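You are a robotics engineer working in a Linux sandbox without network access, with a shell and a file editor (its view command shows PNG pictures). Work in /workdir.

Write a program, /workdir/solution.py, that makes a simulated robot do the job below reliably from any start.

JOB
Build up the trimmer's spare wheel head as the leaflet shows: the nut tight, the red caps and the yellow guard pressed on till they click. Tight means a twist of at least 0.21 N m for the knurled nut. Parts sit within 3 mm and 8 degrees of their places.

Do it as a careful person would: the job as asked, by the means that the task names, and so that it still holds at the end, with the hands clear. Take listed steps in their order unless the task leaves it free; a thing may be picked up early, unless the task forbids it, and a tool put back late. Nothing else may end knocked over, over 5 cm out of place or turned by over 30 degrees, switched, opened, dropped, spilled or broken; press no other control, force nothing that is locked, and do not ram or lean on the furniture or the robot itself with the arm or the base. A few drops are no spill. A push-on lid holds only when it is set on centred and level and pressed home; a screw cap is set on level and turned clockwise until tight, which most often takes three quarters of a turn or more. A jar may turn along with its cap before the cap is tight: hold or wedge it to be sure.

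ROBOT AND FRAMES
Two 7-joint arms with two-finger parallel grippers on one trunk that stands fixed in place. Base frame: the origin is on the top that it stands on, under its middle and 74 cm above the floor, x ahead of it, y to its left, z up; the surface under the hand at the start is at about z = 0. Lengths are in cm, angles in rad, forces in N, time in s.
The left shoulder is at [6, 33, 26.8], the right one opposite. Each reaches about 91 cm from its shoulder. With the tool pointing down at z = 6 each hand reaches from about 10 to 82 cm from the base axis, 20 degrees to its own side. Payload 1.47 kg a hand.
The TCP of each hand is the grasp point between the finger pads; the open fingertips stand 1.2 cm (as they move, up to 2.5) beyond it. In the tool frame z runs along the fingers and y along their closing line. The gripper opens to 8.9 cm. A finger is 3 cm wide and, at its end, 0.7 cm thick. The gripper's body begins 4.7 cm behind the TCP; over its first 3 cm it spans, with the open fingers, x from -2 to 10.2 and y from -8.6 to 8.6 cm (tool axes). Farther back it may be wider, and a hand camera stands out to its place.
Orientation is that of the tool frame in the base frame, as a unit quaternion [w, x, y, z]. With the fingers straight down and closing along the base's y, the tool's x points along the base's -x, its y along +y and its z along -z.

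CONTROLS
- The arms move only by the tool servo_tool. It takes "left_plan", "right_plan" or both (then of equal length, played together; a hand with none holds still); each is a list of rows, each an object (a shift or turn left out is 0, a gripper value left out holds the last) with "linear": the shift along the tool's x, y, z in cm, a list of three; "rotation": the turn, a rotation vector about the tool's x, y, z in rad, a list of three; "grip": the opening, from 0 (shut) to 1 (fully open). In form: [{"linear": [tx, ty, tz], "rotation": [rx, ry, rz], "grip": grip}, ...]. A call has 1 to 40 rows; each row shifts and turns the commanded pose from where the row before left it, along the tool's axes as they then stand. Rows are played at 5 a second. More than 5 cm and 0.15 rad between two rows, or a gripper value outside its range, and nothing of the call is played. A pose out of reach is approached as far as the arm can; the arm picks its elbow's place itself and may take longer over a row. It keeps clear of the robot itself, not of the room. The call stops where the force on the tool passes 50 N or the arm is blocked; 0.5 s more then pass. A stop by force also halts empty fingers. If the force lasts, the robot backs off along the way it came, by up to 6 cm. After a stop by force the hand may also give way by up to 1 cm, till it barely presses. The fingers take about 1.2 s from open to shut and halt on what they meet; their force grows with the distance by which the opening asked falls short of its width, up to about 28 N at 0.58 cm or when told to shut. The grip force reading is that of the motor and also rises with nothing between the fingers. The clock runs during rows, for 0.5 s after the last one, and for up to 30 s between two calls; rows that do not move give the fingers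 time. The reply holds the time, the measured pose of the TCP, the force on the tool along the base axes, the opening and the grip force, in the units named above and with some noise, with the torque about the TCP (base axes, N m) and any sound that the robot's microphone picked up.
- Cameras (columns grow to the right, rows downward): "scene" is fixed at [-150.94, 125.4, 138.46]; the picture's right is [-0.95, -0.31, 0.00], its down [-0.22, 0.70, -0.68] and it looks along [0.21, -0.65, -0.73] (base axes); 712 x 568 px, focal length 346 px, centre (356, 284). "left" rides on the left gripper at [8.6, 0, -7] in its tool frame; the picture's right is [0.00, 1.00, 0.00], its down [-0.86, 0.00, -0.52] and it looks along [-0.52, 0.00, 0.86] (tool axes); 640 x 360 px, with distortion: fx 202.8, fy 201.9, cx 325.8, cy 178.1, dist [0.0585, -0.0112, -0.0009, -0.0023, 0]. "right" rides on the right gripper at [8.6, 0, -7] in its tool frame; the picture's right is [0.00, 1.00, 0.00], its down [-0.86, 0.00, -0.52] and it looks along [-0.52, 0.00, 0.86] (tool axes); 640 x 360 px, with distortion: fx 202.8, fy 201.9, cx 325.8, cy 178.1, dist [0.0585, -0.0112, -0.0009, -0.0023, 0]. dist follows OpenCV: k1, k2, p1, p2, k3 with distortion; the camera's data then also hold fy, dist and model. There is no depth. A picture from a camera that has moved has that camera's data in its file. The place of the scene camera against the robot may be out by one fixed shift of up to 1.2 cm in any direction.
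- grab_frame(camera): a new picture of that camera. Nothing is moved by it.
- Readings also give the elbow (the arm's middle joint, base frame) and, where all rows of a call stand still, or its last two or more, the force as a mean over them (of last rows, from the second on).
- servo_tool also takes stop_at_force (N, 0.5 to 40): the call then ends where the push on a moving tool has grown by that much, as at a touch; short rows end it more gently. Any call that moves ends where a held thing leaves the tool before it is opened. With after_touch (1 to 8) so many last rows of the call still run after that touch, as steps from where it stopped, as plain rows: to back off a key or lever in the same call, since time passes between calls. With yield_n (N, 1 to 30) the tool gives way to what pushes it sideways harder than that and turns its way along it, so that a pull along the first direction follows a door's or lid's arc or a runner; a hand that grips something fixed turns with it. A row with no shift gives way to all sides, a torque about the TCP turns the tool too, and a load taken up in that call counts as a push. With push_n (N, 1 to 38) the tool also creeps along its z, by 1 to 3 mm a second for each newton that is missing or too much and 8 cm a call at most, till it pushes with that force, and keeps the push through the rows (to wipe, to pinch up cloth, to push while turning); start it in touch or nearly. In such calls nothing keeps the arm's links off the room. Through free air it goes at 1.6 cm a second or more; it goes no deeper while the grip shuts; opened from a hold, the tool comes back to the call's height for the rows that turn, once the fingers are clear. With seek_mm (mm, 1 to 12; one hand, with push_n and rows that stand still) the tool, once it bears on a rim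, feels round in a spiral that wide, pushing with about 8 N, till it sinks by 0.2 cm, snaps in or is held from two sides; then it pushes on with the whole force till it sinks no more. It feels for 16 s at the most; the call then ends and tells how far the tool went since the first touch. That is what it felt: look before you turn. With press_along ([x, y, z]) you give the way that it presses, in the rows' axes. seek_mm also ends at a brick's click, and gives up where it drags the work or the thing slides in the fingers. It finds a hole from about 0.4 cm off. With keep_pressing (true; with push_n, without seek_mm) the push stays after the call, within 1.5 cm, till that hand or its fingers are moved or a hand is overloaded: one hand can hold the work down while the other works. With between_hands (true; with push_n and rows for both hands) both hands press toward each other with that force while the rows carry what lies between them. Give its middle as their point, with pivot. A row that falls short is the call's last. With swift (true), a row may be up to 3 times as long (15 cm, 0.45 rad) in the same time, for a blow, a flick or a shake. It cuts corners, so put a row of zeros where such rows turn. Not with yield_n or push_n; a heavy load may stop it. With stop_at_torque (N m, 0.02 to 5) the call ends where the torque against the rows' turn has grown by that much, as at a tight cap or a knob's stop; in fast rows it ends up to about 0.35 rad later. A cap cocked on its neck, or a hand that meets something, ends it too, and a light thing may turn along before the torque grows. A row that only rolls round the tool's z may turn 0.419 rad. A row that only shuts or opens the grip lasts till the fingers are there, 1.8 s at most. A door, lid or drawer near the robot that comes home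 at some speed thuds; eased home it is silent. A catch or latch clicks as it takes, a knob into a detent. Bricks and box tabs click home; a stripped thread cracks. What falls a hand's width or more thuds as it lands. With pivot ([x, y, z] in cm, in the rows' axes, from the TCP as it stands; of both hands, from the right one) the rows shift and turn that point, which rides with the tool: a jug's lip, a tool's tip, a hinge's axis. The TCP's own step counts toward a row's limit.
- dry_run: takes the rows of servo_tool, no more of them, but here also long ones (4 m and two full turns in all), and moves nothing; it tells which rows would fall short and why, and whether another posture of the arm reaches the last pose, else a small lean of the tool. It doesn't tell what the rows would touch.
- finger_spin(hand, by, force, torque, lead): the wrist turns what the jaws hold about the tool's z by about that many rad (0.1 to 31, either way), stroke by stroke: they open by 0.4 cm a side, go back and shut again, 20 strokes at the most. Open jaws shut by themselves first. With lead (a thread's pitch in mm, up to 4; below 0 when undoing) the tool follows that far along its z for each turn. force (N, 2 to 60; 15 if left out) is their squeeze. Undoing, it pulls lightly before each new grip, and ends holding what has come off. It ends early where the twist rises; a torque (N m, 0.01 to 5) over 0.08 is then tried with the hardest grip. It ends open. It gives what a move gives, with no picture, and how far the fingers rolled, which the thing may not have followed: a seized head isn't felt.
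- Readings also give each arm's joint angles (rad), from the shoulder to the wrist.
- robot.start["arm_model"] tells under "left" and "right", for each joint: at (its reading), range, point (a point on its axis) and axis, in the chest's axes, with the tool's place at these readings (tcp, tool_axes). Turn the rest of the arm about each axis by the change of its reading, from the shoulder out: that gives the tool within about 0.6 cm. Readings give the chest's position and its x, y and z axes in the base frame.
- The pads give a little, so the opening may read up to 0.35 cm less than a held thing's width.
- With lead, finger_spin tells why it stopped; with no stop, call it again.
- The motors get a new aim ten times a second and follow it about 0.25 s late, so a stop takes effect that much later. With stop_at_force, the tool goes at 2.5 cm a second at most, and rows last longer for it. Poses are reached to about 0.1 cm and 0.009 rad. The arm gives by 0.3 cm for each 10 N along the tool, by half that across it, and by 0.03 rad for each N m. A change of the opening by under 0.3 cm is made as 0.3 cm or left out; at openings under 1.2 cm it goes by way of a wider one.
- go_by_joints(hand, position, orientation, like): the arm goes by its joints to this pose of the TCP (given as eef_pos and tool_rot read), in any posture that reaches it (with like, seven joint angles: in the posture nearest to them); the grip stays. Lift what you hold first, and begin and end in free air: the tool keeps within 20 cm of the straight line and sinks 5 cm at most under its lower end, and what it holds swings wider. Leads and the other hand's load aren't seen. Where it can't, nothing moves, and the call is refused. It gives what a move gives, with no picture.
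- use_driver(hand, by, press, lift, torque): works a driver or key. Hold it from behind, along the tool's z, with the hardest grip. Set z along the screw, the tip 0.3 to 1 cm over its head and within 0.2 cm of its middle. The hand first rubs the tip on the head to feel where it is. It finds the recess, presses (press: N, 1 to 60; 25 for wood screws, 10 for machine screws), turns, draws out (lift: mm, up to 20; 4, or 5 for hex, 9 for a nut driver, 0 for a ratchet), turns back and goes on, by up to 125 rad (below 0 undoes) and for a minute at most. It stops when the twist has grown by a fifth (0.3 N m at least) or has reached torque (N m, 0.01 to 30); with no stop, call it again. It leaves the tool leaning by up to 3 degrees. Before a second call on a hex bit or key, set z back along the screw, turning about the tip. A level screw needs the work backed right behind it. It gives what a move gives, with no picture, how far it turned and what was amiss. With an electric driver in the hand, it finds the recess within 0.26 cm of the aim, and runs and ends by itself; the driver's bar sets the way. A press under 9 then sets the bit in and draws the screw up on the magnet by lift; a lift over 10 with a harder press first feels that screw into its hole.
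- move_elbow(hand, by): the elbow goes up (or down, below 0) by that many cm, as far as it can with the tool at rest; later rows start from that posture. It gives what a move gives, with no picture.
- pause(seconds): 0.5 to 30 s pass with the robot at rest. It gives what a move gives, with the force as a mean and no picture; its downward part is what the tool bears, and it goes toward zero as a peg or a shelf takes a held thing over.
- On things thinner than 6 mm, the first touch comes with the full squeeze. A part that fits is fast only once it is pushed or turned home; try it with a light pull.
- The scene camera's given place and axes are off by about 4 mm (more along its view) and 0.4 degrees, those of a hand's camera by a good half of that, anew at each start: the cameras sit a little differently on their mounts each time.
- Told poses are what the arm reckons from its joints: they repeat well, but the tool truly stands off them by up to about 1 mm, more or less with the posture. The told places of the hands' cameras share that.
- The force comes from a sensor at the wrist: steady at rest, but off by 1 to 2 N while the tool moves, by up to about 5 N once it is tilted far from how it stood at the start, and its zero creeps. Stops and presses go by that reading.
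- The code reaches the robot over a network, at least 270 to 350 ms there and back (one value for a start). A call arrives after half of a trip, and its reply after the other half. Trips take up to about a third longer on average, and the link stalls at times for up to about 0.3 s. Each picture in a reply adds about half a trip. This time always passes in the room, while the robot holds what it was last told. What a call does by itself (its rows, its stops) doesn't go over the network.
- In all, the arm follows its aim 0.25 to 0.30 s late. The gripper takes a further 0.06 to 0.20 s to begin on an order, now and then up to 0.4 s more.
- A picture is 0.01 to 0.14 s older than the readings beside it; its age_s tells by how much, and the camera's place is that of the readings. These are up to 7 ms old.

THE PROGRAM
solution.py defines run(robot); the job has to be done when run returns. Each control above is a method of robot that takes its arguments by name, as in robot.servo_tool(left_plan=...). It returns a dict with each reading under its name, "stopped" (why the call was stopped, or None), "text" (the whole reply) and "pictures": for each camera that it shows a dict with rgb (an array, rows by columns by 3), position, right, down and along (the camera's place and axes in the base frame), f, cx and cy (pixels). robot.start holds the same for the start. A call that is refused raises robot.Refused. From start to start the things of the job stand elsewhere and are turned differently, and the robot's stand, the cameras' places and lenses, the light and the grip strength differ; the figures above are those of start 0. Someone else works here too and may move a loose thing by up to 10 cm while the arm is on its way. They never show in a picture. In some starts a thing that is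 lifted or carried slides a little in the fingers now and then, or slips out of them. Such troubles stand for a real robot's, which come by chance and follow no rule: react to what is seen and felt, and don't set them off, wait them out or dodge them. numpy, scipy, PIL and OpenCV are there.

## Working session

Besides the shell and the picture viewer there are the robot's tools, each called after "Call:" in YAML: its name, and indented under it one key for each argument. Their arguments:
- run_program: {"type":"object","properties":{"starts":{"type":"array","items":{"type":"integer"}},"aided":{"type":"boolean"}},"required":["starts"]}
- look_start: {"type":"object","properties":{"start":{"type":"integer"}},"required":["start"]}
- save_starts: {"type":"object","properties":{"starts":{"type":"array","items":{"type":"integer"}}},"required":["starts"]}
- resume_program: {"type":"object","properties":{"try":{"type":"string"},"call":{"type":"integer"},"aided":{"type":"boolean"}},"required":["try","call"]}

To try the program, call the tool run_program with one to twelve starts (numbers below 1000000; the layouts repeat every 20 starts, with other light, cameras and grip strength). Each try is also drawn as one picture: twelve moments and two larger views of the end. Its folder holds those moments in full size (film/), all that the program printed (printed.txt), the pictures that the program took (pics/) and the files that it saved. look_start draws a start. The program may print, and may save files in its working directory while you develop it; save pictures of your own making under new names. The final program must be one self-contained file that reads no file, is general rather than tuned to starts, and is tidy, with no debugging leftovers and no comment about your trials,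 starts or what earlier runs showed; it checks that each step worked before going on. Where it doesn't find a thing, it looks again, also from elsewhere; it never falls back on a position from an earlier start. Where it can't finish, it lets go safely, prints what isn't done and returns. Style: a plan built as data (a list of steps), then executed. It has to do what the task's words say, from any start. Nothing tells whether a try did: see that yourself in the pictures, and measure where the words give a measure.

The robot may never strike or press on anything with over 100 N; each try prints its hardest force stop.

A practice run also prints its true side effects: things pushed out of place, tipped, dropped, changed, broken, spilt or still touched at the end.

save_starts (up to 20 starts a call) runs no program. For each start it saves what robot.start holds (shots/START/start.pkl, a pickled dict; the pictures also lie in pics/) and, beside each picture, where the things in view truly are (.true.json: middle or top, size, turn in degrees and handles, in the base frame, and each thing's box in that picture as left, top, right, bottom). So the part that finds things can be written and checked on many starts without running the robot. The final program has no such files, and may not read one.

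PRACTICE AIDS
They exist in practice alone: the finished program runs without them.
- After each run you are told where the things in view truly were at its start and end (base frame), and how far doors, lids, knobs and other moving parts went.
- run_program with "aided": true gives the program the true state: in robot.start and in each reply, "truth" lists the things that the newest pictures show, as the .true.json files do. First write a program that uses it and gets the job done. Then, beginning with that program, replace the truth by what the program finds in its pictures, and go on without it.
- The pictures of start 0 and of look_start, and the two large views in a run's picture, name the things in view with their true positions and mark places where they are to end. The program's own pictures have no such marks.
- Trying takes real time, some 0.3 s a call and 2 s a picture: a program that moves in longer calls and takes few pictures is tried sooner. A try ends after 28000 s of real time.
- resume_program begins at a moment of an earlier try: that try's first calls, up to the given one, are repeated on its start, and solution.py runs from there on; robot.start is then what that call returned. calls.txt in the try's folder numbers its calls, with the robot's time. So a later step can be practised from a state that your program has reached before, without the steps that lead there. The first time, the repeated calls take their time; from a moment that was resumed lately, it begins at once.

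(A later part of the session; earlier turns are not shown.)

```bash
cd /workdir; ls; ls dev; wc -l src/*; cat build.sh; cat src/a_geometry.py src/b_things.py
```

```text
build.sh
dev
log.txt
pics
runs
shots
solution.py
src
src_v1
src_v2
start0
bundle.py
cam.py
casting_param.py
dims.py
ed.py
f.sh
fake.py
footer.py
holds.py
kin.py
lib0.py
lib1.py
lib2.py
loc.py
locs.py
moved.py
odd.pkl
placeerr.py
segstat.py
show.py
t1.py
t2.py
t3.py
topple.py
topples.py
v.py
  221 src/a_geometry.py
  108 src/b_things.py
  336 src/c_vision.py
  209 src/d_bench.py
  208 src/e_hand.py
  509 src/f_job.py
 1591 total
#!/bin/bash
cd /workdir; cat src/[a-z]_*.py > solution.py
if [ "$1" != final ]; then cat dev/footer.py >> solution.py; fi
python -c "import ast;ast.parse(open('/workdir/solution.py').read())" && wc -l solution.py
"""Builds up the trimmer's spare wheel head, following its leaflet.

Lengths are in cm, angles in degrees, forces in N. Every thing has its own frame,
with the origin in the middle of its underside and, once assembled, the casting's axes.
"""
from dataclasses import dataclass, field
from functools import lru_cache
from itertools import chain, islice, product
from typing import Callable

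import cv2
import numpy as np
from scipy.spatial import ConvexHull
from scipy.spatial.transform import Rotation


# ---------------------------------------------------------------- geometry

UP = np.array([0., 0., 1.])
POINTING_DOWN = np.diag([-1., 1., -1.])


def turn(vector):
    """Rotation matrix of a rotation vector in rad."""
    return cv2.Rodrigues(np.asarray(vector, float))[0]


def turn_vector(matrix):
    return Rotation.from_matrix(matrix).as_rotvec()


def about_z(angle):
    return turn([0, 0, np.radians(angle)])


def about_x(angle):
    return turn([np.radians(angle), 0, 0])


def about_y(angle):
    return turn([0, np.radians(angle), 0])


def wrap(angle):
    return (angle + 180) % 360 - 180


def heading(vector):
    return np.degrees(np.arctan2(vector[1], vector[0]))


def length(vector):
    return np.linalg.norm(vector, axis=-1)


def unit(vector):
    return vector / (length(vector)[..., None] + 1e-9)


def lean_and_yaw(matrix):
    """Splits a rotation into a turn about z followed by a lean (a level rotation vector)."""
    axis = np.cross(UP, matrix[:, 2])
    size = length(axis)
    lean = np.arctan2(size, matrix[2, 2]) * (axis / size if size > 1e-9 else np.array([1., 0, 0]))
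    return lean, heading((turn(-lean) @ matrix)[:, 0])


class Pose:
    """A rigid placement; `a @ b` chains two and `a(points)` maps points."""

    def __init__(self, p=(0, 0, 0), R=np.eye(3)):
        self.p, self.R = np.array(p, float), np.array(R, float)

    def __call__(self, points):
        return np.asarray(points, float) @ self.R.T + self.p

    def __matmul__(self, other):
        return Pose(self(other.p), self.R @ other.R)

    def inverse(self):
        return Pose(-self.p @ self.R, self.R.T)

    def nudged(self, twist):
        """Shifted by twist[:3] and turned by twist[3:] about its own origin, in the outer axes."""
        return Pose(self.p + twist[:3], turn(twist[3:6]) @ self.R)

    def shifted(self, shift):
        return Pose(self.p + shift, self.R)

    def raised(self, height):
        return self.shifted(height * UP)

    def near(self, other, distance, angle):
        return length(self.p - other.p) < distance and np.degrees(length(turn_vector(self.R.T @ other.R))) < angle

    @property
    def yaw(self):
        return lean_and_yaw(self.R)[1]

    @property
    def tilt(self):
        return np.degrees(np.arccos(np.clip(self.R[2, 2], -1, 1)))


def level(x, y, z, yaw=0.):
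    return Pose((x, y, z), about_z(yaw))


def tool_pose(p, yaw, pitch=0.):
    """The tool pointing down. At yaw 0 the camera is on the -x side; pitch lowers that side."""
    return Pose(p, about_z(yaw) @ about_y(-pitch) @ POINTING_DOWN)


def circle(radius, x=0., y=0., sides=32):
    angles = np.arange(sides) * 2 * np.pi / sides
    return np.c_[x + radius * np.cos(angles), y + radius * np.sin(angles)]


def rectangle(x0, x1, y0, y1, corner=0.):
    if not corner:
        return np.array([(x0, y0), (x1, y0), (x1, y1), (x0, y1)], float)
    inner = rectangle(x0 + corner, x1 - corner, y0 + corner, y1 - corner)
    points = np.vstack([circle(corner, x, y, 24) for x, y in inner])
    return points[ConvexHull(points).vertices]


def layer(outline, z):
    return np.c_[outline, np.full(len(outline), z)]


def prism(outline, z0, z1):
    return np.vstack([layer(outline, z0), layer(outline, z1)])


def box(x0, x1, y0, y1, z0, z1):
    return prism(rectangle(x0, x1, y0, y1), z0, z1)


def cushion(half_x, half_y, corner, z0, z1, fillet):
    """A block with rounded corners and a rounded top edge."""
    def outline(inset):
        return rectangle(inset - half_x, half_x - inset, inset - half_y, half_y - inset, corner - inset)
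    arc = np.radians([0, 22.5, 45, 67.5, 90])
    return np.vstack([layer(outline(0), z0)] + [
        layer(outline(fillet * (1 - np.cos(a))), z1 - fillet * (1 - np.sin(a))) for a in arc])


class Shape:
    """A union of convex solids, each given by its corners, with the rims of holes drawn on it."""

    def __init__(self, solids, rims=(), spacing=.2):
        self.solids = solids
        self.corners = np.vstack(solids)
        self.middle = (self.corners.min(0) + self.corners.max(0)) / 2
        self.radius = length(self.corners - self.middle).max()
        self.planes, edges = [], []
        for corners in solids:
            hull = ConvexHull(corners)
            normals = hull.equations[:, :3]
            self.planes.append(np.unique(hull.equations.round(5) + 0., axis=0))
            for face, neighbours in enumerate(hull.neighbors):
                for k, other in enumerate(neighbours):
                    if face < other and normals[face] @ normals[other] < .9999:
                        ends = corners[np.delete(hull.simplices[face], k)]
                        edges.append((*ends, normals[face], normals[other]))
        for rim, normal in rims:
            edges += [(a, b, normal, normal) for a, b in zip(rim, np.roll(rim, 1, axis=0))]
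        samples = []
        for a, b, first, second in edges:
            count = int(np.ceil(length(b - a) / spacing))
            samples += [(a + (b - a) * (i + .5) / count, (b - a) / count, first, second) for i in range(count)]
        self.points, self.steps, self.first, self.second = np.array(samples).transpose(1, 0, 2)
        bend = (self.first * self.second).sum(1)
        self.drawn = (bend < .7) | (bend > .9999)

    def edges(self, eye):
        """Indices of the edge points that can be seen from eye."""
        rays = eye - self.points
        first, second = (rays * self.first).sum(1) > 0, (rays * self.second).sum(1) > 0
        index = np.flatnonzero((first != second) | (first & self.drawn))
        return index[~self.hides(eye, self.points[index], -.02)]

    def hides(self, eye, points, margin=0.):
        """Tells for each point whether this shape, grown by margin, stands between it and eye."""
        hidden = np.zeros(len(points), bool)
        for planes in self.planes:
            start = planes[:, :3] @ eye + planes[:, 3] - margin
            rate = (points - eye) @ planes[:, :3].T
            cross = -start / np.where(np.abs(rate) < 1e-9, 1e-9, rate)
            enter = np.where(rate <= -1e-9, cross, 0).max(1, initial=0)
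            leave = np.where(rate > -1e-9, cross, 1).min(1, initial=1)
            hidden |= enter < leave
        return hidden

    def contains(self, points):
        """Tells whether any of the points lies inside this shape."""
        for corners, planes in zip(self.solids, self.planes):
            near = points[((points > corners.min(0)) & (points < corners.max(0))).all(1)]
            if len(near) and (near @ planes[:, :3].T + planes[:, 3]).max(1).min() < 0:
                return True
        return False


def collides(shape, pose, things):
    """Tells whether a shape so placed cuts into one of the things."""
    corners = pose(shape.corners)
    low, high = corners.min(0), corners.max(0)
    for thing in things:
        if (thing.corners.min(0) < high).all() and (thing.corners.max(0) > low).all():
            other, relative = thing.kind.shape, pose.inverse() @ thing.pose
            if shape.contains(relative(other.points)) or other.contains(relative.inverse()(shape.points)):
                return True
    return False


def holes(radius, z, *centres, facing=1):
    return [(layer(circle(radius, x, y, 24), z), facing * UP) for x, y in centres]


def through_holes(radius, height, *centres):
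    return holes(radius, height, *centres) + holes(radius, 0, *centres, facing=-1)


# ---------------------------------------------------------------- the things of the job

DECK = 4.6
LEFT_SPINDLE, RIGHT_SPINDLE, STUD, DOWEL = (0., 1.455), (0., -2.), (-5.81, -.57), (-3.81, -.57)
GUARD_PINS = [(4.47, 1.87), (4.47, -1.87)]

# Middle and spread of each colour, as the logarithms of red and of blue over green, less the bench's.
COLOURS = {
    'bench': ((0, 0), (.05, .05)), 'green': ((-.33, -.42), (.15, .17)), 'slate': ((.125, .29), (.035, .04)),
    'grey': ((.21, .21), (.045, .055)), 'red': ((1.1, .16), (.25, .12)), 'blue': ((-.25, .8), (.13, .2)),
    'yellow': ((.38, -.65), (.09, .3)), 'tan': ((.41, -.11), (.05, .06))}


@dataclass
class Grip:
    """Where an upright part is taken: the point between the fingertips, and the tool's yaw on the part."""
    width: float
    tips: tuple
    yaw: float = 0.


@dataclass(eq=False)
class Kind:
    name: str
    colours: tuple
    shape: Shape
    grip: Grip = None
    count: int = 1
    shade: tuple = (0, 9)                           # the range of its brightness, with the bench's as 1
    round: bool = False
    falls: list = field(default_factory=list)       # the other ways it can come to rest, as rotations


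@dataclass(eq=False)
class Thing:
    kind: Kind
    pose: Pose
    score: float = 1.

    @property
    def middle(self):
        return self.pose(self.kind.shape.middle)

    @property
    def corners(self):
        return self.pose(self.kind.shape.corners)

    @property
    def foot(self):
        return self.corners[:, 2].min()

    @property
    def top(self):
        return self.corners[:, 2].max()

    @property
    def fallen(self):
        return self.pose.tilt > 30


def post(radius, centre, z0, z1):
    return prism(circle(radius, *centre, sides=16), z0, z1)


def ring(radius, height, bore):
    return Shape([prism(circle(radius), 0, height)], through_holes(bore, height, (0, 0)))


def chamfered(radius, z0, z1, chamfer):
    return np.vstack([prism(circle(radius), z0, z1 - chamfer), layer(circle(radius - chamfer), z1)])


CASTING = Kind('head casting', ('green',), Shape(
    [cushion(9.17, 7.78, 1.43, 0, 1.77, .43), cushion(7.8, 4.6, 1.27, 1.77, DECK, .28),
     post(.39, LEFT_SPINDLE, DECK, 7.27), post(.39, RIGHT_SPINDLE, DECK, 7.27), post(.29, STUD, DECK, 7.27),
     post(.2, DOWEL, DECK, 5.77), *[post(.24, pin, DECK, 5.52) for pin in GUARD_PINS]],
    holes(.56, 1.8, *rectangle(-7.21, 7.21, -6.32, 6.32)), spacing=.3))
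LEAFLET = Kind('leaflet', ('grey',), Shape(
    [np.array([(x, y, z) for x, z in ((0, 0), (13.5, 0), (13.5, 26.45)) for y in (-21, 21)])], spacing=.8))
BOARD = Kind('board', ('slate',), Shape([box(-11, 11, -11, 11, 0, .9)], spacing=.6), count=2)
BLOCK = Kind('rest block', ('tan',), Shape([box(-1.2, 1.2, -2.2, 2.2, 0, .7)]))

BUSH = Kind('flanged bush', ('yellow',), Shape(
    [chamfered(.95, 0, .42, .06), chamfered(.64, .42, 2, .06)], through_holes(.4, 2, (0, 0))),
    Grip(1.3, (0, 0, .75)), count=2, round=True, falls=[about_y(100), about_y(180)])
SHIELD = Kind('dust shield', ('grey',), Shape(
    [prism(rectangle(-2.25, 2.25, -4.02, 4.02, .55), 0, .18), box(2, 2.27, -2.75, 2.75, .18, 1.92)],
    through_holes(.73, .18, (-.75, 1.73), (-.75, -1.73))), Grip(.27, (2.135, 0, .7), 90), shade=(0, .8))
FEED_WHEEL = Kind('feed wheel', ('grey',), ring(1.91, 1.2, .68), Grip(3.85, (.8, 0, .5)),
                  shade=(.25, 9), round=True, falls=[about_y(90)])
PINCH_WHEEL = Kind('pinch wheel', ('grey',), ring(1.29, 1.2, .68), Grip(2.7, (.8, 0, .5)),
                   shade=(.25, 9), round=True, falls=[about_y(90)])
CAP = Kind('spindle cap', ('red',), Shape(
    [np.vstack([prism(circle(.85), 0, 1.27), layer(circle(.47), 1.6)])], holes(.4, 0, (0, 0), facing=-1)),
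    Grip(1.7, (0, 0, .45)), count=2, round=True, falls=[about_y(90), about_y(180)])
GUIDE = Kind('edge guide', ('blue',), Shape(
    [prism(np.vstack([rectangle(-2.55, 1.52, -1.3, 1.3), [(2.55, .42), (2.55, -.42)]]), 0, 1.6)],
    through_holes(.31, 1.6, (.85, 0), (-1.15, 0))), Grip(2.6, (-.5, 0, .4)), falls=[about_x(90)])
NUT = Kind('knurled nut', ('yellow', 'tan'), Shape(
    [chamfered(1.38, .65, 1.6, .075), prism(circle(.7), 0, .65)], through_holes(.3, 1.6, (0, 0)) + holes(1.28, 1.6, (0, 0))),
    Grip(2.8, (0, 0, .5)), round=True, falls=[about_y(90), about_y(180)])
GUARD = Kind('finger guard', ('yellow',), Shape(
    [box(-2.3, 2.3, -2.8, 2.8, 4.1, 4.25), box(1.95, 2.3, -2.8, 2.8, 0, 4.1), box(.37, 2.3, -2.8, 2.8, 0, 1.22)],
    through_holes(.26, 1.22, (1.3, 1.87), (1.3, -1.87))), Grip(5.6, (1.4, 0, 2.5)),
    falls=[about_y(90), about_y(-56), about_y(180), about_x(90), about_x(-90)])
PARTS = [BUSH, SHIELD, FEED_WHEEL, PINCH_WHEEL, CAP, GUIDE, NUT, GUARD]
```

```bash
cd /workdir; cat src/c_vision.py
```

```text
# ---------------------------------------------------------------- seeing

def fingertip(gap):
    """How far the fingertips stand beyond the TCP at an opening."""
    return np.sqrt(5.5 ** 2 - (gap / 2 - .888) ** 2) - 2.974


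def finger_solids(gap):
    """Pad, backing, knuckle and link of both fingers, in the tool's frame."""
    y, z = gap / 2, fingertip(gap)
    link = np.vstack([box(-1.4, 1.4, y + .2, y + 2.1, z - 5.2, z - 3.9), box(-1.4, 1.4, 1.2, max(5.3, y + 3.6), -5.6, -4.7)])
    finger = [box(-1.52, 1.52, y, y + .7, z - 3.9, z), box(-.8, .8, y + .6, y + 1.35, z - 4.2, z - .8), link]
    return finger + [solid * [1, -1, 1] for solid in finger]


def sample(image, pixels):
    """Bilinear values of an image at an array of (column, row)."""
    grid = pixels.reshape(len(pixels), -1, 2).astype(np.float32)
    values = cv2.remap(image, grid[..., 0], grid[..., 1], cv2.INTER_LINEAR, borderMode=cv2.BORDER_REPLICATE)
    return values.reshape(pixels.shape[:-1] + image.shape[2:])


def camera_pose(picture):
    u, _, vt = np.linalg.svd(np.array([picture['right'], picture['down'], picture['along']], float).T)
    return Pose(picture['position'], u @ vt)


@dataclass
class Camera:
    """What is known of a hand's camera: its told place on the tool, the error of that, and the bench's tint in it."""
    mount: Pose
    error: np.ndarray = field(default_factory=lambda: np.zeros(6))
    bench_tint: np.ndarray = None


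HIDDEN = -1


class View:
    """One picture of a hand's camera, with the place it was taken from."""

    def __init__(self, picture, camera, gap):
        self.told = camera_pose(picture)
        self.tool = self.told @ camera.mount.inverse()
        self.correct(camera.error)
        self.focal = np.array([picture['f'], picture.get('fy', picture['f'])])
        self.centre = np.array([picture['cx'], picture['cy']])
        self.lens = np.array(picture.get('dist', np.zeros(5)), float)
        self.image = cv2.GaussianBlur(np.asarray(picture['rgb'], np.float32), (0, 0), .6)
        self.size = np.array(self.image.shape[1::-1])
        self.fingers = Shape(finger_solids(gap), spacing=20)
        logs = np.log(cv2.GaussianBlur(self.image, (0, 0), .7) + 4)
        tint = logs[..., [0, 2]] - logs[..., [1]]
        if camera.bench_tint is None:
            camera.bench_tint = self.commonest(tint)
        misfit = [length((tint - camera.bench_tint - middle) / spread) for middle, spread in COLOURS.values()]
        self.colour = np.argmin(misfit + [np.full_like(misfit[0], 3.2)], axis=0)
        self.colour[self.covered(self.fingers, self.tool, 2)] = HIDDEN
        self.colour[self.size[1] - 24:] = HIDDEN
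        green, bench = self.image[..., 1], self.coloured(['bench'])
        self.shade = green / np.median(green[bench] if bench.sum() > 2000 else green)
        blueness = (tint - camera.bench_tint) @ (-1, 1) + .035 * np.log(self.shade + .01)      # shadows are bluish
        neutral = self.coloured(['slate', 'grey'])
        self.colour[neutral] = np.where(blueness[neutral] > .085, *map(list(COLOURS).index, ['slate', 'grey']))

    def commonest(self, tint):
        """The commonest pale green tint at the bench's height."""
        spots = np.mgrid[12:50, -55:55, :1].reshape(3, -1).T
        tints = sample(tint, self.project(spots[self.shows(spots)]))
        tints = tints[length(tints - (-.3, -.2)) < .22]
        alike = length(tints[:, None] - tints[::10]) < .05
        return np.median(tints[alike[:, alike.sum(0).argmax()]], axis=0)

    def correct(self, mount_error):
        self.camera = self.told @ Pose().nudged(mount_error)

    def project(self, points):
        local = (points - self.camera.p) @ self.camera.R
        flat = local[..., :2] / np.maximum(local[..., 2:], .1)
        flat *= np.minimum(1, 2.2 / (length(flat)[..., None] + 1e-9))
        x, y = flat[..., 0], flat[..., 1]
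        k1, k2, p1, p2, k3 = self.lens
        r2 = x * x + y * y
        gain = 1 + r2 * (k1 + r2 * (k2 + r2 * k3))
        bent = np.stack([x * gain + 2 * p1 * x * y + p2 * (r2 + 2 * x * x),
                         y * gain + 2 * p2 * x * y + p1 * (r2 + 2 * y * y)], -1)
        return bent * self.focal + self.centre

    def rays(self, pixels):
        """The directions in which the pixels look."""
        flat = (np.asarray(pixels, float).reshape(-1, 1, 2) - self.centre) / self.focal
        flat = cv2.undistortPointsIter(flat, np.eye(3), self.lens, None, None, (3, 20, 1e-7)).reshape(-1, 2)
        return unit(np.c_[flat, np.ones(len(flat))] @ self.camera.R.T)

    def on_plane(self, pixels, z):
        """Where the rays through the pixels meet the level plane at height z."""
        rays = self.rays(pixels)
        return self.camera.p + rays * ((z - self.camera.p[2]) / np.minimum(rays[:, 2], -1e-3))[:, None]

    def shows(self, points, others=()):
        """Tells for each point whether it is in the picture and not behind a finger or another thing."""
        pixels = self.project(points)
        seen = ((pixels > 3) & (pixels < self.size - [4, 24])).all(1)
        for shape, pose, margin in [(self.fingers, self.tool, .08)] + [(t.kind.shape, t.pose, -.02) for t in others]:
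            back = pose.inverse()
            seen &= ~shape.hides(back(self.camera.p), back(points), margin)
        return seen

    def covered(self, shape, pose, margin):
        """The pixels that a shape covers, and those within margin of them."""
        mask = np.zeros(self.image.shape[:2], np.uint8)
        for solid in shape.solids:
            cv2.fillConvexPoly(mask, cv2.convexHull(self.project(pose(solid)).round().astype(np.int32)), 1)
        return cv2.dilate(mask, np.ones((2 * margin + 1,) * 2)) > 0

    def coloured(self, colours):
        return np.isin(self.colour, [list(COLOURS).index(name) for name in colours])

    def fill(self, thing):
        """The share of a thing's silhouette that has its colours."""
        inside = self.covered(thing.kind.shape, thing.pose, 0) & (self.colour != HIDDEN)
        return np.count_nonzero(inside & self.coloured(thing.kind.colours)) / max(np.count_nonzero(inside), 1)

    def patches(self, kind, explained=()):
        """The convex hulls of the patches that look like a kind of thing, largest first, without what is explained."""
        mask = self.coloured(kind.colours).astype(np.uint8)
        for thing in explained:
            mask[self.covered(thing.kind.shape, thing.pose, 2)] = 0
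        mask = cv2.morphologyEx(mask, cv2.MORPH_OPEN, np.ones((3, 3)))
        count, labels, stats, _ = cv2.connectedComponentsWithStats(mask)
        areas, hulls = stats[:, cv2.CC_STAT_AREA], []
        for label in sorted(range(1, count), key=lambda label: -areas[label]):
            if areas[label] > 30 and kind.shade[0] < np.median(self.shade[labels == label]) < kind.shade[1]:
                hulls.append(cv2.convexHull(np.argwhere(labels == label)[:, ::-1].astype(np.float32)))
        return hulls

    def may_be(self, patch, kind, point):
        """Tells whether a patch is whole and about as large as a thing of this kind looks at a point."""
        extent = cv2.minEnclosingCircle(patch)[1] * ((point - self.camera.p) @ self.camera.R[:, 2]) / self.focal[0]
        return .45 < extent / kind.shape.radius < 1.9 and ((patch > 1) & (patch < self.size - [2, 26])).all()

    def overlap(self, points, patch):
        """How well the points' silhouette and a patch cover each other in the picture, from 0 to 1."""
        hulls = [cv2.convexHull(self.project(points).astype(np.float32))[:, 0], patch[:, 0]]
        both = np.clip(np.vstack(hulls), 0, self.size - [1, 24])
        scale = 120 / (np.ptp(both, axis=0) + 1)
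        first, second = [cv2.fillConvexPoly(np.zeros((120, 120), np.uint8), ((hull - both.min(0)) * scale * 8).astype(np.int32),
                                            1, shift=3) for hull in hulls]
        return np.count_nonzero(first & second) / max(np.count_nonzero(first | second), 1)


class Outline:
    """The edges of a shape as a view should show them, and the search for them in its picture."""

    def __init__(self, view, shape, pose, others=()):
        index = shape.edges(pose.inverse()(view.camera.p))
        index = index[view.shows(pose(shape.points[index]), others)] if len(index) else index
        self.view, self.index, self.points = view, index, shape.points[index]
        self.pixels = view.project(pose(self.points))
        along = view.project(pose(self.points + shape.steps[index])) - self.pixels
        self.weight = np.minimum(length(along), 4)
        self.along = unit(along)
        self.across = self.along[:, ::-1] * [1, -1]

    def contrast(self, reach):
        """Offsets across the edges, and the relative contrast at each, as points by offsets."""
        offsets = np.arange(-np.ceil(reach) - 1, np.ceil(reach) + 1.25, .5)
        line = self.pixels[:, None] + offsets[:, None] * self.across[:, None]
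        colours = sum(sample(self.view.image, line + side * self.along[:, None]) for side in (-1, 0, 1)) / 3
        step = length(colours[:, 2:] - colours[:, :-2])
        return offsets[1:-1], step, np.sqrt(length(colours[:, 1:-1]) + 40)

    def match(self, reach):
        """For each point: the offset of the likeliest edge, and how clear that edge is (0 to 1)."""
        offsets, step, scale = self.contrast(reach)
        before, here, after = step[:, :-2], step[:, 1:-1], step[:, 2:]
        clear = (here / scale[:, 1:-1]) ** 2
        clear = np.where((here >= before) & (here > after), clear / (clear + .5), 0)
        best = (clear * np.exp(-(offsets[1:-1] / reach) ** 2)).argmax(1)
        at = np.arange(len(best)), best
        fine = .25 * (after[at] - before[at]) / np.maximum(2 * here[at] - before[at] - after[at], 1e-6)
        return offsets[1:-1][best] + np.clip(fine, -.25, .25), clear[at]


def fit(views, shape, place, spread, reaches=(4, 2.5, 1.5, 1.5), others=()):
    """Finds the unknowns with which the shape's edges fall on edges in the pictures.

    place(unknowns, view) gives the shape's pose (and may correct the view); spread tells how far
    each unknown is expected to be from 0. Returns the unknowns and the share of edges found.
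    """
    spread = np.asarray(spread, float)
    unknowns, support = np.zeros(len(spread)), 0.
    for reach in reaches:
        slopes, misses, weights, total = [], [], [], 1e-9
        for view in views:
            outline = Outline(view, shape, place(unknowns, view), others)
            if len(outline.index) < 4:
                continue
            miss, clear = outline.match(reach)
            moved = [view.project(place(unknowns + step, view)(outline.points)) for step in np.eye(len(spread)) * 1e-4]
            slopes.append(((np.array(moved) - outline.pixels) * outline.across).sum(2).T / 1e-4)
            misses.append(miss)
            weights.append(clear * outline.weight)
            total += outline.weight.sum()
        if not slopes:
            break
        slopes, misses, weights = np.vstack(slopes), np.concatenate(misses), np.concatenate(weights)
        change = np.zeros(len(spread))
        for _ in range(6):
            trust = weights / (1 + ((misses - slopes @ change) / (.4 * reach)) ** 2) ** 2
            change = np.linalg.solve((slopes.T * trust) @ slopes + np.diag(spread ** -2),
                                     (slopes.T * trust) @ misses - unknowns / spread ** 2)
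        unknowns = unknowns + change
        support = (weights * np.exp(-((misses - slopes @ change) / .9) ** 2)).sum() / total
    for view in views:
        place(unknowns, view)
    return unknowns, support


FLAT = [0, 1, 5]


def refit(views, thing, spread, reaches=(4, 2.5, 1.5, 1.5), others=(), axes=np.eye(3)):
    """The thing where its edges are seen, and the share of them found.

    spread holds the expected errors of its place and turn, along and about the given axes.
    """
    free = np.flatnonzero(spread)
    basis = np.kron(np.eye(2), axes)[:, free]

    def place(unknowns, _=None):
        return thing.pose.nudged(basis @ unknowns)

    unknowns, support = fit(views, thing.kind.shape, place, np.array(spread)[free], reaches, others)
    return Thing(thing.kind, place(unknowns), thing.score), support


def centre_of(patch):
    moments = cv2.moments(patch)
    return np.array([moments['m10'], moments['m01']]) / moments['m00']


def meeting_point(sightings):
    """The point nearest to the rays through the middles of the patches, and by how much they miss it."""
    eyes = [view.camera.p for view, _ in sightings]
    across = [np.eye(3) - np.outer(ray, ray) for view, patch in sightings for ray in view.rays(centre_of(patch))]
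    point = np.linalg.solve(sum(across), sum(matrix @ eye for matrix, eye in zip(across, eyes)))
    return point, max(length(matrix @ (point - eye)) for matrix, eye in zip(across, eyes))


def lay_on(view, patch, kind, rotation, floor):
    """A thing of this kind, turned so, that rests on the floor where the patch is seen."""
    middle = rotation @ kind.shape.middle
    foot = floor - (kind.shape.corners @ rotation.T)[:, 2].min()
    spot = view.on_plane(centre_of(patch), foot + middle[2])[0]
    return Thing(kind, Pose(spot - middle, rotation))


def cover(sightings, thing):
    """How well a thing covers its patch in each view, from 0 to 1."""
    return np.mean([view.overlap(thing.corners, patch) for view, patch in sightings])


def slide_onto(sightings, thing, stride, free=FLAT):
    """Shifts and turns a thing, in ever smaller strides, till it best covers its patch in each view."""
    steps = np.eye(6)[free] / np.repeat([1, thing.kind.shape.radius], 3)
    best = Thing(thing.kind, thing.pose, cover(sightings, thing))
    while stride > .08:
        pivot = Pose(best.middle)
        trials = [Thing(thing.kind, pivot.nudged(stride * step) @ pivot.inverse() @ best.pose) for step in (*steps, *-steps)]
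        for trial in trials:
            trial.score = cover(sightings, trial)
        trial = max(trials, key=lambda trial: trial.score)
        if trial.score > best.score + 1e-3:
            best = trial
        else:
            stride /= 2
    return best


def first_guesses(sightings, kind, place):
    """The likeliest turns of a small thing for each way it can rest; place(rotation) puts the thing so turned."""
    guesses = []
    for rest in [np.eye(3), *kind.falls]:
        yaws = [0] if kind.round and abs(rest[2, 2]) > .99 else range(0, 360, 20)
        turned = [place(about_z(yaw) @ rest) for yaw in yaws]
        for guess in turned:
            guess.score = cover(sightings, guess)
        kept = []
        for guess in sorted(turned, key=lambda guess: -guess.score):
            if len(kept) < 5 and not any(guess.pose.near(other.pose, 9, 30) for other in kept):
                kept.append(guess)
        guesses += kept
    least = max(.4, max(guess.score for guess in guesses) - .2)
    return [guess for guess in guesses if guess.score > least]


def read_as(sightings, guess, spread, others=()):
    """The guess fitted to the patches and then to the edges, with a score for both."""
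    guess = slide_onto(sightings, guess, .3, np.flatnonzero(np.array(spread) >= .1))
    reaches = (8, 6, 4, 2.5, 1.5, 1.5) if guess.kind is SHIELD else (4, 2.5, 1.5, 1.5)
    thing, support = refit([view for view, _ in sightings], guess, spread, reaches, others)
    thing.score = cover(sightings, thing) * np.sqrt(support)
    return thing


def readings_on(view, patch, kind, floor):
    """The ways in which a patch can be a small thing of this kind that rests on the floor."""
    sightings, lean = [(view, patch)], .05 if kind is SHIELD else 0
    for guess in first_guesses(sightings, kind, lambda rotation: lay_on(view, patch, kind, rotation, floor)):
        thing = read_as(sightings, guess, [.3, .3, 1.9 * lean, lean, lean, .15])
        thing.score *= 1 if guess.pose.tilt < 1 else .85
        yield thing


def readings_at(sightings, kind, middle, floor, others):
    """The ways in which patches of two views can be one small thing of this kind, be it level, leaning or fallen."""
    for guess in first_guesses(sightings, kind, lambda rotation: Thing(kind, Pose(middle - rotation @ kind.shape.middle, rotation))):
        leaning = read_as(sightings, guess, [.3, .3, .3, .2, .2, .15], others)
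        flat = read_as(sightings, guess, [.3, .3, .3, .01, .01, .15], others)
        if abs(flat.foot - floor) < .5:
            flat = read_as(sightings, Thing(kind, flat.pose.raised(floor - flat.foot)), [.2, .2, .05, .003, .003, .05], others)
        for thing, odds in ((flat, 1), (leaning, 1 if kind is SHIELD else .93)):
            thing.score *= odds * (.92 if thing.fallen else 1)
            if thing.foot > floor - .5:
                yield thing


def read_again(views, thing, others):
    """A known thing fitted to the edges alone, for where its patch runs into something of like colour."""
    lean = .15 if thing.kind is SHIELD else .02
    thing, support = refit(views, thing, [.3, .3, .2, lean, lean, .1], (6, 4, 2.5, 1.5, 1.5), others)
    thing.score = .85 * min(view.fill(thing) for view in views) * np.sqrt(support)
    return thing
```

```bash
cd /workdir; cat src/d_bench.py src/e_hand.py
```

```text
# ---------------------------------------------------------------- what is where

SHOULDERS = {'left': np.array([6., 33.]), 'right': np.array([6., -33.])}
ROBOT_BODY = Thing(Kind('robot', (), Shape(
    [post(radius, centre, 0, height) for centre in SHOULDERS.values() for radius, height in ((6.4, 1.5), (5, 34))]
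    + [post(8.3, (-3, 0), 0, 8), post(5, (-3, 0), 0, 60)], spacing=1.5)), Pose())


class Trouble(Exception):
    """A step can't go on as planned."""


def outline_of(points):
    """The convex hull of points, seen from above."""
    return cv2.convexHull(points[:, :2].astype(np.float32))[:, 0]


def within(point, points):
    """How far a point lies inside the outline of others; below 0 outside it."""
    return cv2.pointPolygonTest(outline_of(points), (float(point[0]), float(point[1])), True)


def alike(one, other):
    return bool(set(one.colours) & set(other.colours))


def same_place(one, other):
    return one.kind is other.kind and length(one.middle - other.middle) < 2.5


def clash(view, one, other):
    """Two readings that can't both be true, as they stand for the same piece of the picture."""
    return (alike(one.kind, other.kind) and length(one.middle - other.middle) < 6
            and view.overlap(one.corners, cv2.convexHull(view.project(other.corners).astype(np.float32))) > .2)


class Bench:
    """The things on the bench, as last seen."""

    def __init__(self):
        self.leaflet = self.casting = None
        self.boards = []
        self.loose = []
        self.mounted = []       # the parts that are done, placed in the casting's frame
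        self.refuted = []       # readings that a close look did not bear out

    @property
    def fitted(self):
        return [Thing(part.kind, self.casting.pose @ part.pose) for part in self.mounted]

    @property
    def things(self):
        return [thing for thing in (self.leaflet, self.casting, *self.boards, *self.loose, *self.fitted) if thing]

    @property
    def wanted(self):
        """The kinds of which some are still loose."""
        return [kind for kind in (BLOCK, *PARTS) if kind.count > sum(part.kind is kind for part in self.mounted)]

    def likeliest(self, kind):
        return max((thing for thing in self.loose if thing.kind is kind), key=lambda thing: thing.score, default=None)

    def mount(self, kind, seat):
        """Counts the part at a seat as done."""
        self.mounted.append(Thing(kind, seat))
        self.loose = [thing for thing in self.loose if not same_place(thing, self.fitted[-1])]

    def expect_fallen(self, part):
        """Takes a part that slipped to lie under the place where it was last held."""
        self.loose.append(Thing(part.kind, level(*part.pose.p[:2], self.floor(part.pose.p), part.pose.yaw)))

    def floor(self, point):
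        """The height of the top that lies under a point."""
        bases = self.boards + [thing for thing in self.loose if thing.kind is BLOCK]
        tops = [thing.pose(solid) for thing in bases for solid in thing.kind.shape.solids]
        if self.casting:
            tops += [self.casting.pose(solid) for solid in CASTING.shape.solids[:2]]
        return max([0.] + [top[:, 2].max() for top in tops if within(point, top) > 0])

    def in_work_area(self, view, point):
        return (4 < point[0] < 58 and abs(point[1]) < 64 and all(length(point[:2] - base) > 8 for base in SHOULDERS.values())
                and within(point, self.leaflet.corners) < -1 and view.shows(point[None], [self.leaflet, ROBOT_BODY])[0])

    def find_leaflet(self, view):
        for patch in view.patches(LEAFLET)[:3]:
            guess = lay_on(view, patch, LEAFLET, np.eye(3), 0)
            guess = slide_onto([(view, patch)], guess, 8)
            if guess.score > .7 and 30 < guess.pose.p[0] < 75:
                self.leaflet = refit([view], guess, [1, 1, 0, 0, .02, .03], (8, 4, 2))[0]
                return True
        return False

    def large_thing(self, view, patch, kind, yaws):
        guesses = [lay_on(view, patch, kind, about_z(yaw), 0) for yaw in yaws]
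        guess = max((slide_onto([(view, patch)], guess, 2) for guess in guesses), key=lambda thing: thing.score)
        thing, support = refit([view], guess, [.6, .6, 0, 0, 0, .06], (8, 4, 2.5, 2))
        thing.score = guess.score * np.sqrt(support) * view.shows(thing.corners).mean()
        return thing

    def find_casting(self, view):
        patches = [patch for patch in view.patches(CASTING, [self.leaflet]) if cv2.contourArea(patch) > 150
                   and self.in_work_area(view, view.on_plane(centre_of(patch), 2)[0])]
        if patches:
            patch = cv2.convexHull(np.vstack(patches))
            rough = self.large_thing(view, patch, CASTING, (0, 45, 90, 135))
            ends = [Thing(CASTING, rough.pose @ level(0, 0, 0, yaw)) for yaw in (0, 180)]
            casting, support = max((refit([view], end, [.3, .3, 0, 0, 0, .02]) for end in ends), key=lambda r: r[1])
            if rough.score > .4:
                self.casting = casting
                return True
        return False

    def note_boards(self, view):
        for patch in view.patches(BOARD, [self.leaflet])[:2]:
            if cv2.contourArea(patch) > 3000 and self.in_work_area(view, view.on_plane(centre_of(patch), .9)[0]):
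                board = self.large_thing(view, patch, BOARD, (-30, 0, 30))
                same = [known for known in self.boards if length(known.middle - board.middle) < 18]
                if board.score > max([.2] + [known.score if view.fill(known) > .6 else .45 for known in same]):
                    self.boards = [known for known in self.boards if known not in same] + [board]

    def patches(self, view, kind):
        return view.patches(kind, [self.leaflet] + [thing for thing in self.fitted if alike(thing.kind, kind)])

    def readings(self, view, kind):
        """The ways in which patches of a view can be loose things of this kind."""
        for patch in self.patches(view, kind):
            spot = view.on_plane(centre_of(patch), 2)[0]
            if view.may_be(patch, kind, spot) and self.in_work_area(view, spot):
                floors = {self.floor(view.on_plane(centre_of(patch), z)[0]) for z in (1.5, 5.4)}
                for floor in floors | {min(self.floor(spot), .9)}:
                    for thing in readings_on(view, patch, kind, floor):
                        thing.score *= .75 if floor > 1.7 else 1
                        if thing.score > .35 and self.stands(thing):
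                            thing.score *= .6 ** sum(same_place(thing, other) for other in self.refuted)
                            yield thing

    def stands(self, thing):
        if thing.kind is BLOCK:
            return abs(thing.foot - .9) < .1
        return abs(thing.foot - self.floor(thing.middle)) < (.9 if thing.kind is SHIELD else .1)

    def refute(self, thing):
        """Gives up a reading, and trusts later ones at its place less."""
        self.loose = [other for other in self.loose if not same_place(thing, other)]
        self.refuted.append(thing)

    def hidden_share(self, eye, thing):
        """The share of a thing that is behind other things or, as eye sees it, runs into one of its own colour."""
        points = thing.pose(thing.kind.shape.points[::5])
        hidden = np.zeros(len(points), bool)
        for other in self.obstacles(but=thing):
            if other.kind is not BOARD and other.kind is not BLOCK:
                ends, margin = (eye + 1.3 * (points - eye), .3) if alike(other.kind, thing.kind) else (points, -.03)
                hidden |= other.kind.shape.hides(other.pose.inverse()(eye), other.pose.inverse()(ends), margin)
        return hidden.mean()

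    def merge(self, views, readings, benefit):
        """Takes the best readings in place of the known things they clash with, unless these scored better by the benefit."""
        fresh = []
        for thing in sorted(readings, key=lambda thing: -thing.score):
            rivals = [known for known in self.loose if any(clash(view, thing, known) for view in views)]
            if not any(known in fresh or known.score > thing.score + benefit for known in rivals):
                self.loose = [known for known in self.loose if known not in rivals] + [thing]
                fresh.append(thing)
        return fresh

    def note(self, view):
        """Brings the boards and loose things up to date with a view."""
        self.note_boards(view)
        self.loose = [thing for thing in self.loose if thing.kind in self.wanted and (
            view.fill(thing) > .25 or view.shows(thing.corners, self.obstacles(but=thing)).mean() < .4)]
        self.merge([view], [thing for kind in self.wanted for thing in self.readings(view, kind)], .12)

    def locate(self, views, expected):
        """The part that two views show at or near the expected one, however it stands or lies; None if they show none."""
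        others = [thing for thing in self.things if thing.kind is CASTING or thing.kind.grip and not alike(thing.kind, expected.kind)]
        readings = [read_again(views, thing, others) for thing in self.loose
                    if thing.kind.grip and alike(thing.kind, expected.kind) and length(thing.middle - expected.middle) < 12]
        for kind in (kind for kind in self.wanted if kind.grip and alike(kind, expected.kind)):
            for patches in product(*[self.patches(view, kind) for view in views]):
                sightings = list(zip(views, patches))
                middle, miss = meeting_point(sightings)
                if (miss < .2 + .15 * kind.shape.radius and length(middle - expected.middle) < 12 and -.5 < middle[2] < 11
                        and all(view.may_be(patch, kind, middle) for view, patch in sightings)):
                    readings += readings_at(sightings, kind, middle, min(self.floor(middle), middle[2]), others)
        fresh = self.merge(views, [thing for thing in readings if thing.score > .42], 1)
        found = [thing for thing in fresh if thing.kind is expected.kind]
        if found:
            self.loose = [thing for thing in self.loose if thing in found or not same_place(thing, expected)]
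        return min(found, key=lambda thing: length(thing.middle - expected.middle), default=None)

    def obstacles(self, but=None):
        return [thing for thing in self.things if thing is not but] + [ROBOT_BODY]

    def is_free(self, outline, margin):
        """Tells whether an outline on the bench lies on one flat top, and by a margin clear of all things."""
        return len({self.floor(point) for point in outline}) == 1 and not any(
            within(point, thing.corners) > -margin - (thing not in self.loose) * 2.5
            for thing in self.things if thing.kind is not BOARD for point in (outline.mean(0), *outline))

    def free_spots(self, shoulder, near, radius):
        """Flat places for a part of this radius where a hand can work upright; the roomy and near ones first."""
        spots = [np.array([x, y]) for x in range(14, 44, 2) for y in range(-58, 60, 2)
                 if 25 < length((x, y) - shoulder) < 46 and length((x, y) - near[:2]) > 4]
        for reach, spot in product((radius + 2, radius + .5, radius * .6), sorted(spots, key=lambda spot: length(spot - near[:2]))):
            if self.is_free(circle(reach, *spot, sides=12), 1.5):
                yield np.array([*spot, self.floor(spot)])


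# ---------------------------------------------------------------- a hand

FULL_GAP = 8.87
HAND_BODY = [box(-2.6, 2.6, -5.3, 5.3, -7.7, -4.7), box(-3.7, 3.7, -5.3, 5.3, -17, -7.7), box(-6, -3.5, -2.5, 2.5, -12, -8),
             box(2.6, 10.7, -4.5, 4.5, -11, -5.6), prism(circle(5, sides=8), -30, -17)]


def grown(solids, sideways, lengthways):
    steps = box(-sideways, sideways, -sideways, sideways, -lengthways, lengthways)
    clouds = [(solid[:, None] + steps).reshape(-1, 3) for solid in solids]
    return Shape([cloud[ConvexHull(cloud).vertices] for cloud in clouds], spacing=.5)


@lru_cache(maxsize=None)
def hand_shape(gap, sideways, lengthways=.12):
    """The hand at an opening, with a margin around it."""
    return grown(finger_solids(gap) + HAND_BODY, sideways, lengthways)


@lru_cache(maxsize=None)
def with_margin(kind):
    return grown(kind.shape.solids, .9, .9)


def lowest(pose, gap):
    return pose(hand_shape(round(gap, 1), 0., 0.).corners)[:, 2].min()


def attitude(pose):
    """The tool's yaw, and its lean in the axes so turned."""
    lean, yaw = lean_and_yaw(pose.R @ POINTING_DOWN)
    return yaw, about_z(-yaw) @ lean


def backed(pose, distance):
    return pose @ Pose((0, 0, -distance))


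def centred(pose, kind):
    """A part's pose in the tool's frame once the shutting fingers have squared and centred it."""
    if kind.round and abs(pose.R[1, 2]) < .7:
        across = np.array([0, 1, 0]) - pose.R[1, 2] * pose.R[:, 2]
    else:
        across = max(pose.R.T, key=lambda axis: abs(axis[1]))
    R = turn(np.cross(across / length(across) * np.sign(across[1]), (0, 1, 0))) @ pose.R
    point = np.array(kind.grip.tips) if kind is SHIELD and abs(R[1, 0]) > .7 else kind.shape.middle
    return Pose(pose(point) * [1, 0, 1] - R @ point, R)


class OutOfReach(Trouble):
    """This hand can't set the part on; the other one may."""


class Dropped(Trouble):
    """A part is no longer between the fingers."""

    def __init__(self, part):
        super().__init__(f'the {part.kind.name} slipped out of the fingers')
        self.part = part


class Hand:
    def __init__(self, robot, name):
        self.robot, self.name = robot, name
        self.side = 1 if name == 'left' else -1
        self.shoulder = SHOULDERS[name]
        self.pose = Pose()
        self.load = None        # the part in the fingers, placed in the tool's frame
        self.rest_pitch = 0.    # the tool's pitch at which that part is to be set down
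        self.least_gap = 0.     # below this opening the part is gone
        self.clicked = False
        self.failures = 0       # how often it could not reach the place of the present step
        self.read(robot.start)
        self.camera = Camera(self.pose.inverse() @ camera_pose(robot.start['pictures'][name]))

    def read(self, reply):
        w, x, y, z = reply[f'{self.name}_tool_rot']
        before = self.pose.p
        self.pose = Pose(reply[f'{self.name}_eef_pos'], Rotation.from_quat([x, y, z, w]).as_matrix())
        self.gap = reply[f'{self.name}_finger_gap']
        self.last_joint = np.degrees(reply[f'{self.name}_joint angles'][6])
        self.clicked |= any('snap' in line or 'click' in line for line in reply['text'].split('\n') if line.startswith('heard'))
        if self.load and self.gap < self.least_gap:
            part, self.load, back = self.held, None, before - self.pose.p
            part.pose = part.pose.shifted(unit(back) * min(length(back), 5))
            raise Dropped(part)
        return reply

    @property
    def held(self):
        """The part in the fingers, placed in the base frame."""
        return Thing(self.load.kind, self.pose @ self.load.pose)

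    def bearing(self, pose):
        return heading(pose.p[:2] - self.shoulder)

    def wind(self, pose):
        """The tool's yaw against the arm's bearing; the wrist can take it from 0 to 360."""
        return (attitude(pose)[0] - self.bearing(pose)) % 360

    def swung(self, pose, position):
        """The pose taken to another position, with the wrist wound the same."""
        return Pose(position, about_z(self.bearing(Pose(position)) - self.bearing(pose)) @ pose.R)

    def suits(self, pose, lenient=False):
        """Tells whether the arm can take a pose without folding up, stretching out or winding its wrist to the end."""
        wrist = backed(pose, 24.7).p
        out = length(wrist[:2] - self.shoulder)
        return 15 < out < 66 and np.hypot(out - 7.6, wrist[2] - 26.8) > 13.6 - .3 * lenient and (lenient or 15 < self.wind(pose) < 345)

    def path(self, goals, step, turn_step=7.5):
        """Poses in even steps from the present one through the goals, never turning the wrist past its ends."""
        here, poses = self.pose, []
        yaw, lean = attitude(here)
        rough = self.bearing(here) + 180 + self.side * self.last_joint
        yaw = rough + wrap(yaw - rough)
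        for goal in goals:
            goal_yaw, goal_lean = attitude(goal)
            swing = wrap(goal_yaw - yaw)
            if abs(swing) > 5:
                swing = self.bearing(goal) + self.wind(goal) - yaw
            turning = abs(swing) + np.degrees(length(goal_lean - lean))
            count = max(1, int(np.ceil(max(length(goal.p - here.p) / step, turning / turn_step))))
            poses += [Pose(here.p + (goal.p - here.p) * share,
                           about_z(yaw + swing * share) @ turn(lean + (goal_lean - lean) * share) @ POINTING_DOWN)
                      for share in np.arange(1, count + 1) / count]
            here, yaw, lean = goal, yaw + swing, goal_lean
        return poses

    def rows(self, poses):
        steps = [a.inverse() @ b for a, b in zip([self.pose] + poses, poses)]
        return [{'linear': step.p.tolist(), 'rotation': turn_vector(step.R).tolist()} for step in steps]

    def reaches(self, goals):
        for coarseness in (1, 2, 4):
            rows = self.rows(self.path(goals, 8 * coarseness, 20 * coarseness))
            if len(rows) <= 40:
                break
        try:
            return 'every row is in reach' in self.robot.dry_run(**{f'{self.name}_plan': rows})['text']
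        except self.robot.Refused:
            return False

    def servo(self, rows, **options):
        return self.read(self.robot.servo_tool(**{f'{self.name}_plan': rows}, **options))

    def move(self, goal, step=4., gap=None, **options):
        """Goes straight to a pose. Returns whether the way was free."""
        rows = self.rows(self.path([goal], step))
        if gap is not None:
            rows[0]['grip'] = min(gap / FULL_GAP, 1.)
        for first in range(0, len(rows), 40):
            if self.servo(rows[first:first + 40], **options)['stopped']:
                return False
        return True

    def go(self, goal, step=4., gap=None):
        """A move through free air."""
        for _ in range(2):
            if not self.move(goal, step, gap):
                raise Trouble(f'the {self.name} hand was stopped on its way')
            if length(self.pose.p - goal.p) < .4:
                return
        if length(self.pose.p - goal.p) > 1.5:
            raise Trouble(f'the {self.name} hand fell short of its aim')

    def stands_over(self, goal, tolerance):
        return length(goal.p[:2] - self.pose.p[:2]) < tolerance

    def settle(self, goal):
        """Takes the hand to a pose as exactly as the arm allows."""
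        for _ in range(4):
            self.move(goal)
            if self.stands_over(goal, .045):
                return
        if not self.stands_over(goal, .13):
            raise OutOfReach(f'the {self.name} hand can\'t hold its place')

    def feel_to(self, goal, step=.1):
        """Creeps to a pose. Returns whether it touched something on the way."""
        return not self.move(goal, step, stop_at_force=4)

    def set_gap(self, gap):
        self.servo([{'grip': min(gap / FULL_GAP, 1.)}])

    def grip(self, thing, width):
        """Shuts the fingers on a thing. Returns whether they halted at its width."""
        self.set_gap(0)
        self.least_gap = max(width - .6, .1)
        if self.least_gap < self.gap < width + .3:
            self.load = Thing(thing.kind, centred(self.pose.inverse() @ thing.pose, thing.kind))
        return self.load is not None

    def release(self, slack):
        """Lets go of the part; returns it as it then stands."""
        thing, self.load = self.held, None
        self.set_gap(self.gap + 2 * slack)
        return thing

    def spin(self, angle, torque, lead):
        """Turns the nut between the fingers. Returns the robot's account of it."""
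        self.load = None
        return self.read(self.robot.finger_spin(hand=self.name, by=angle, force=15, torque=torque, lead=lead))['text']

    def look(self):
        return View(self.robot.grab_frame(camera=self.name)['pictures'][self.name], self.camera, self.gap)
```

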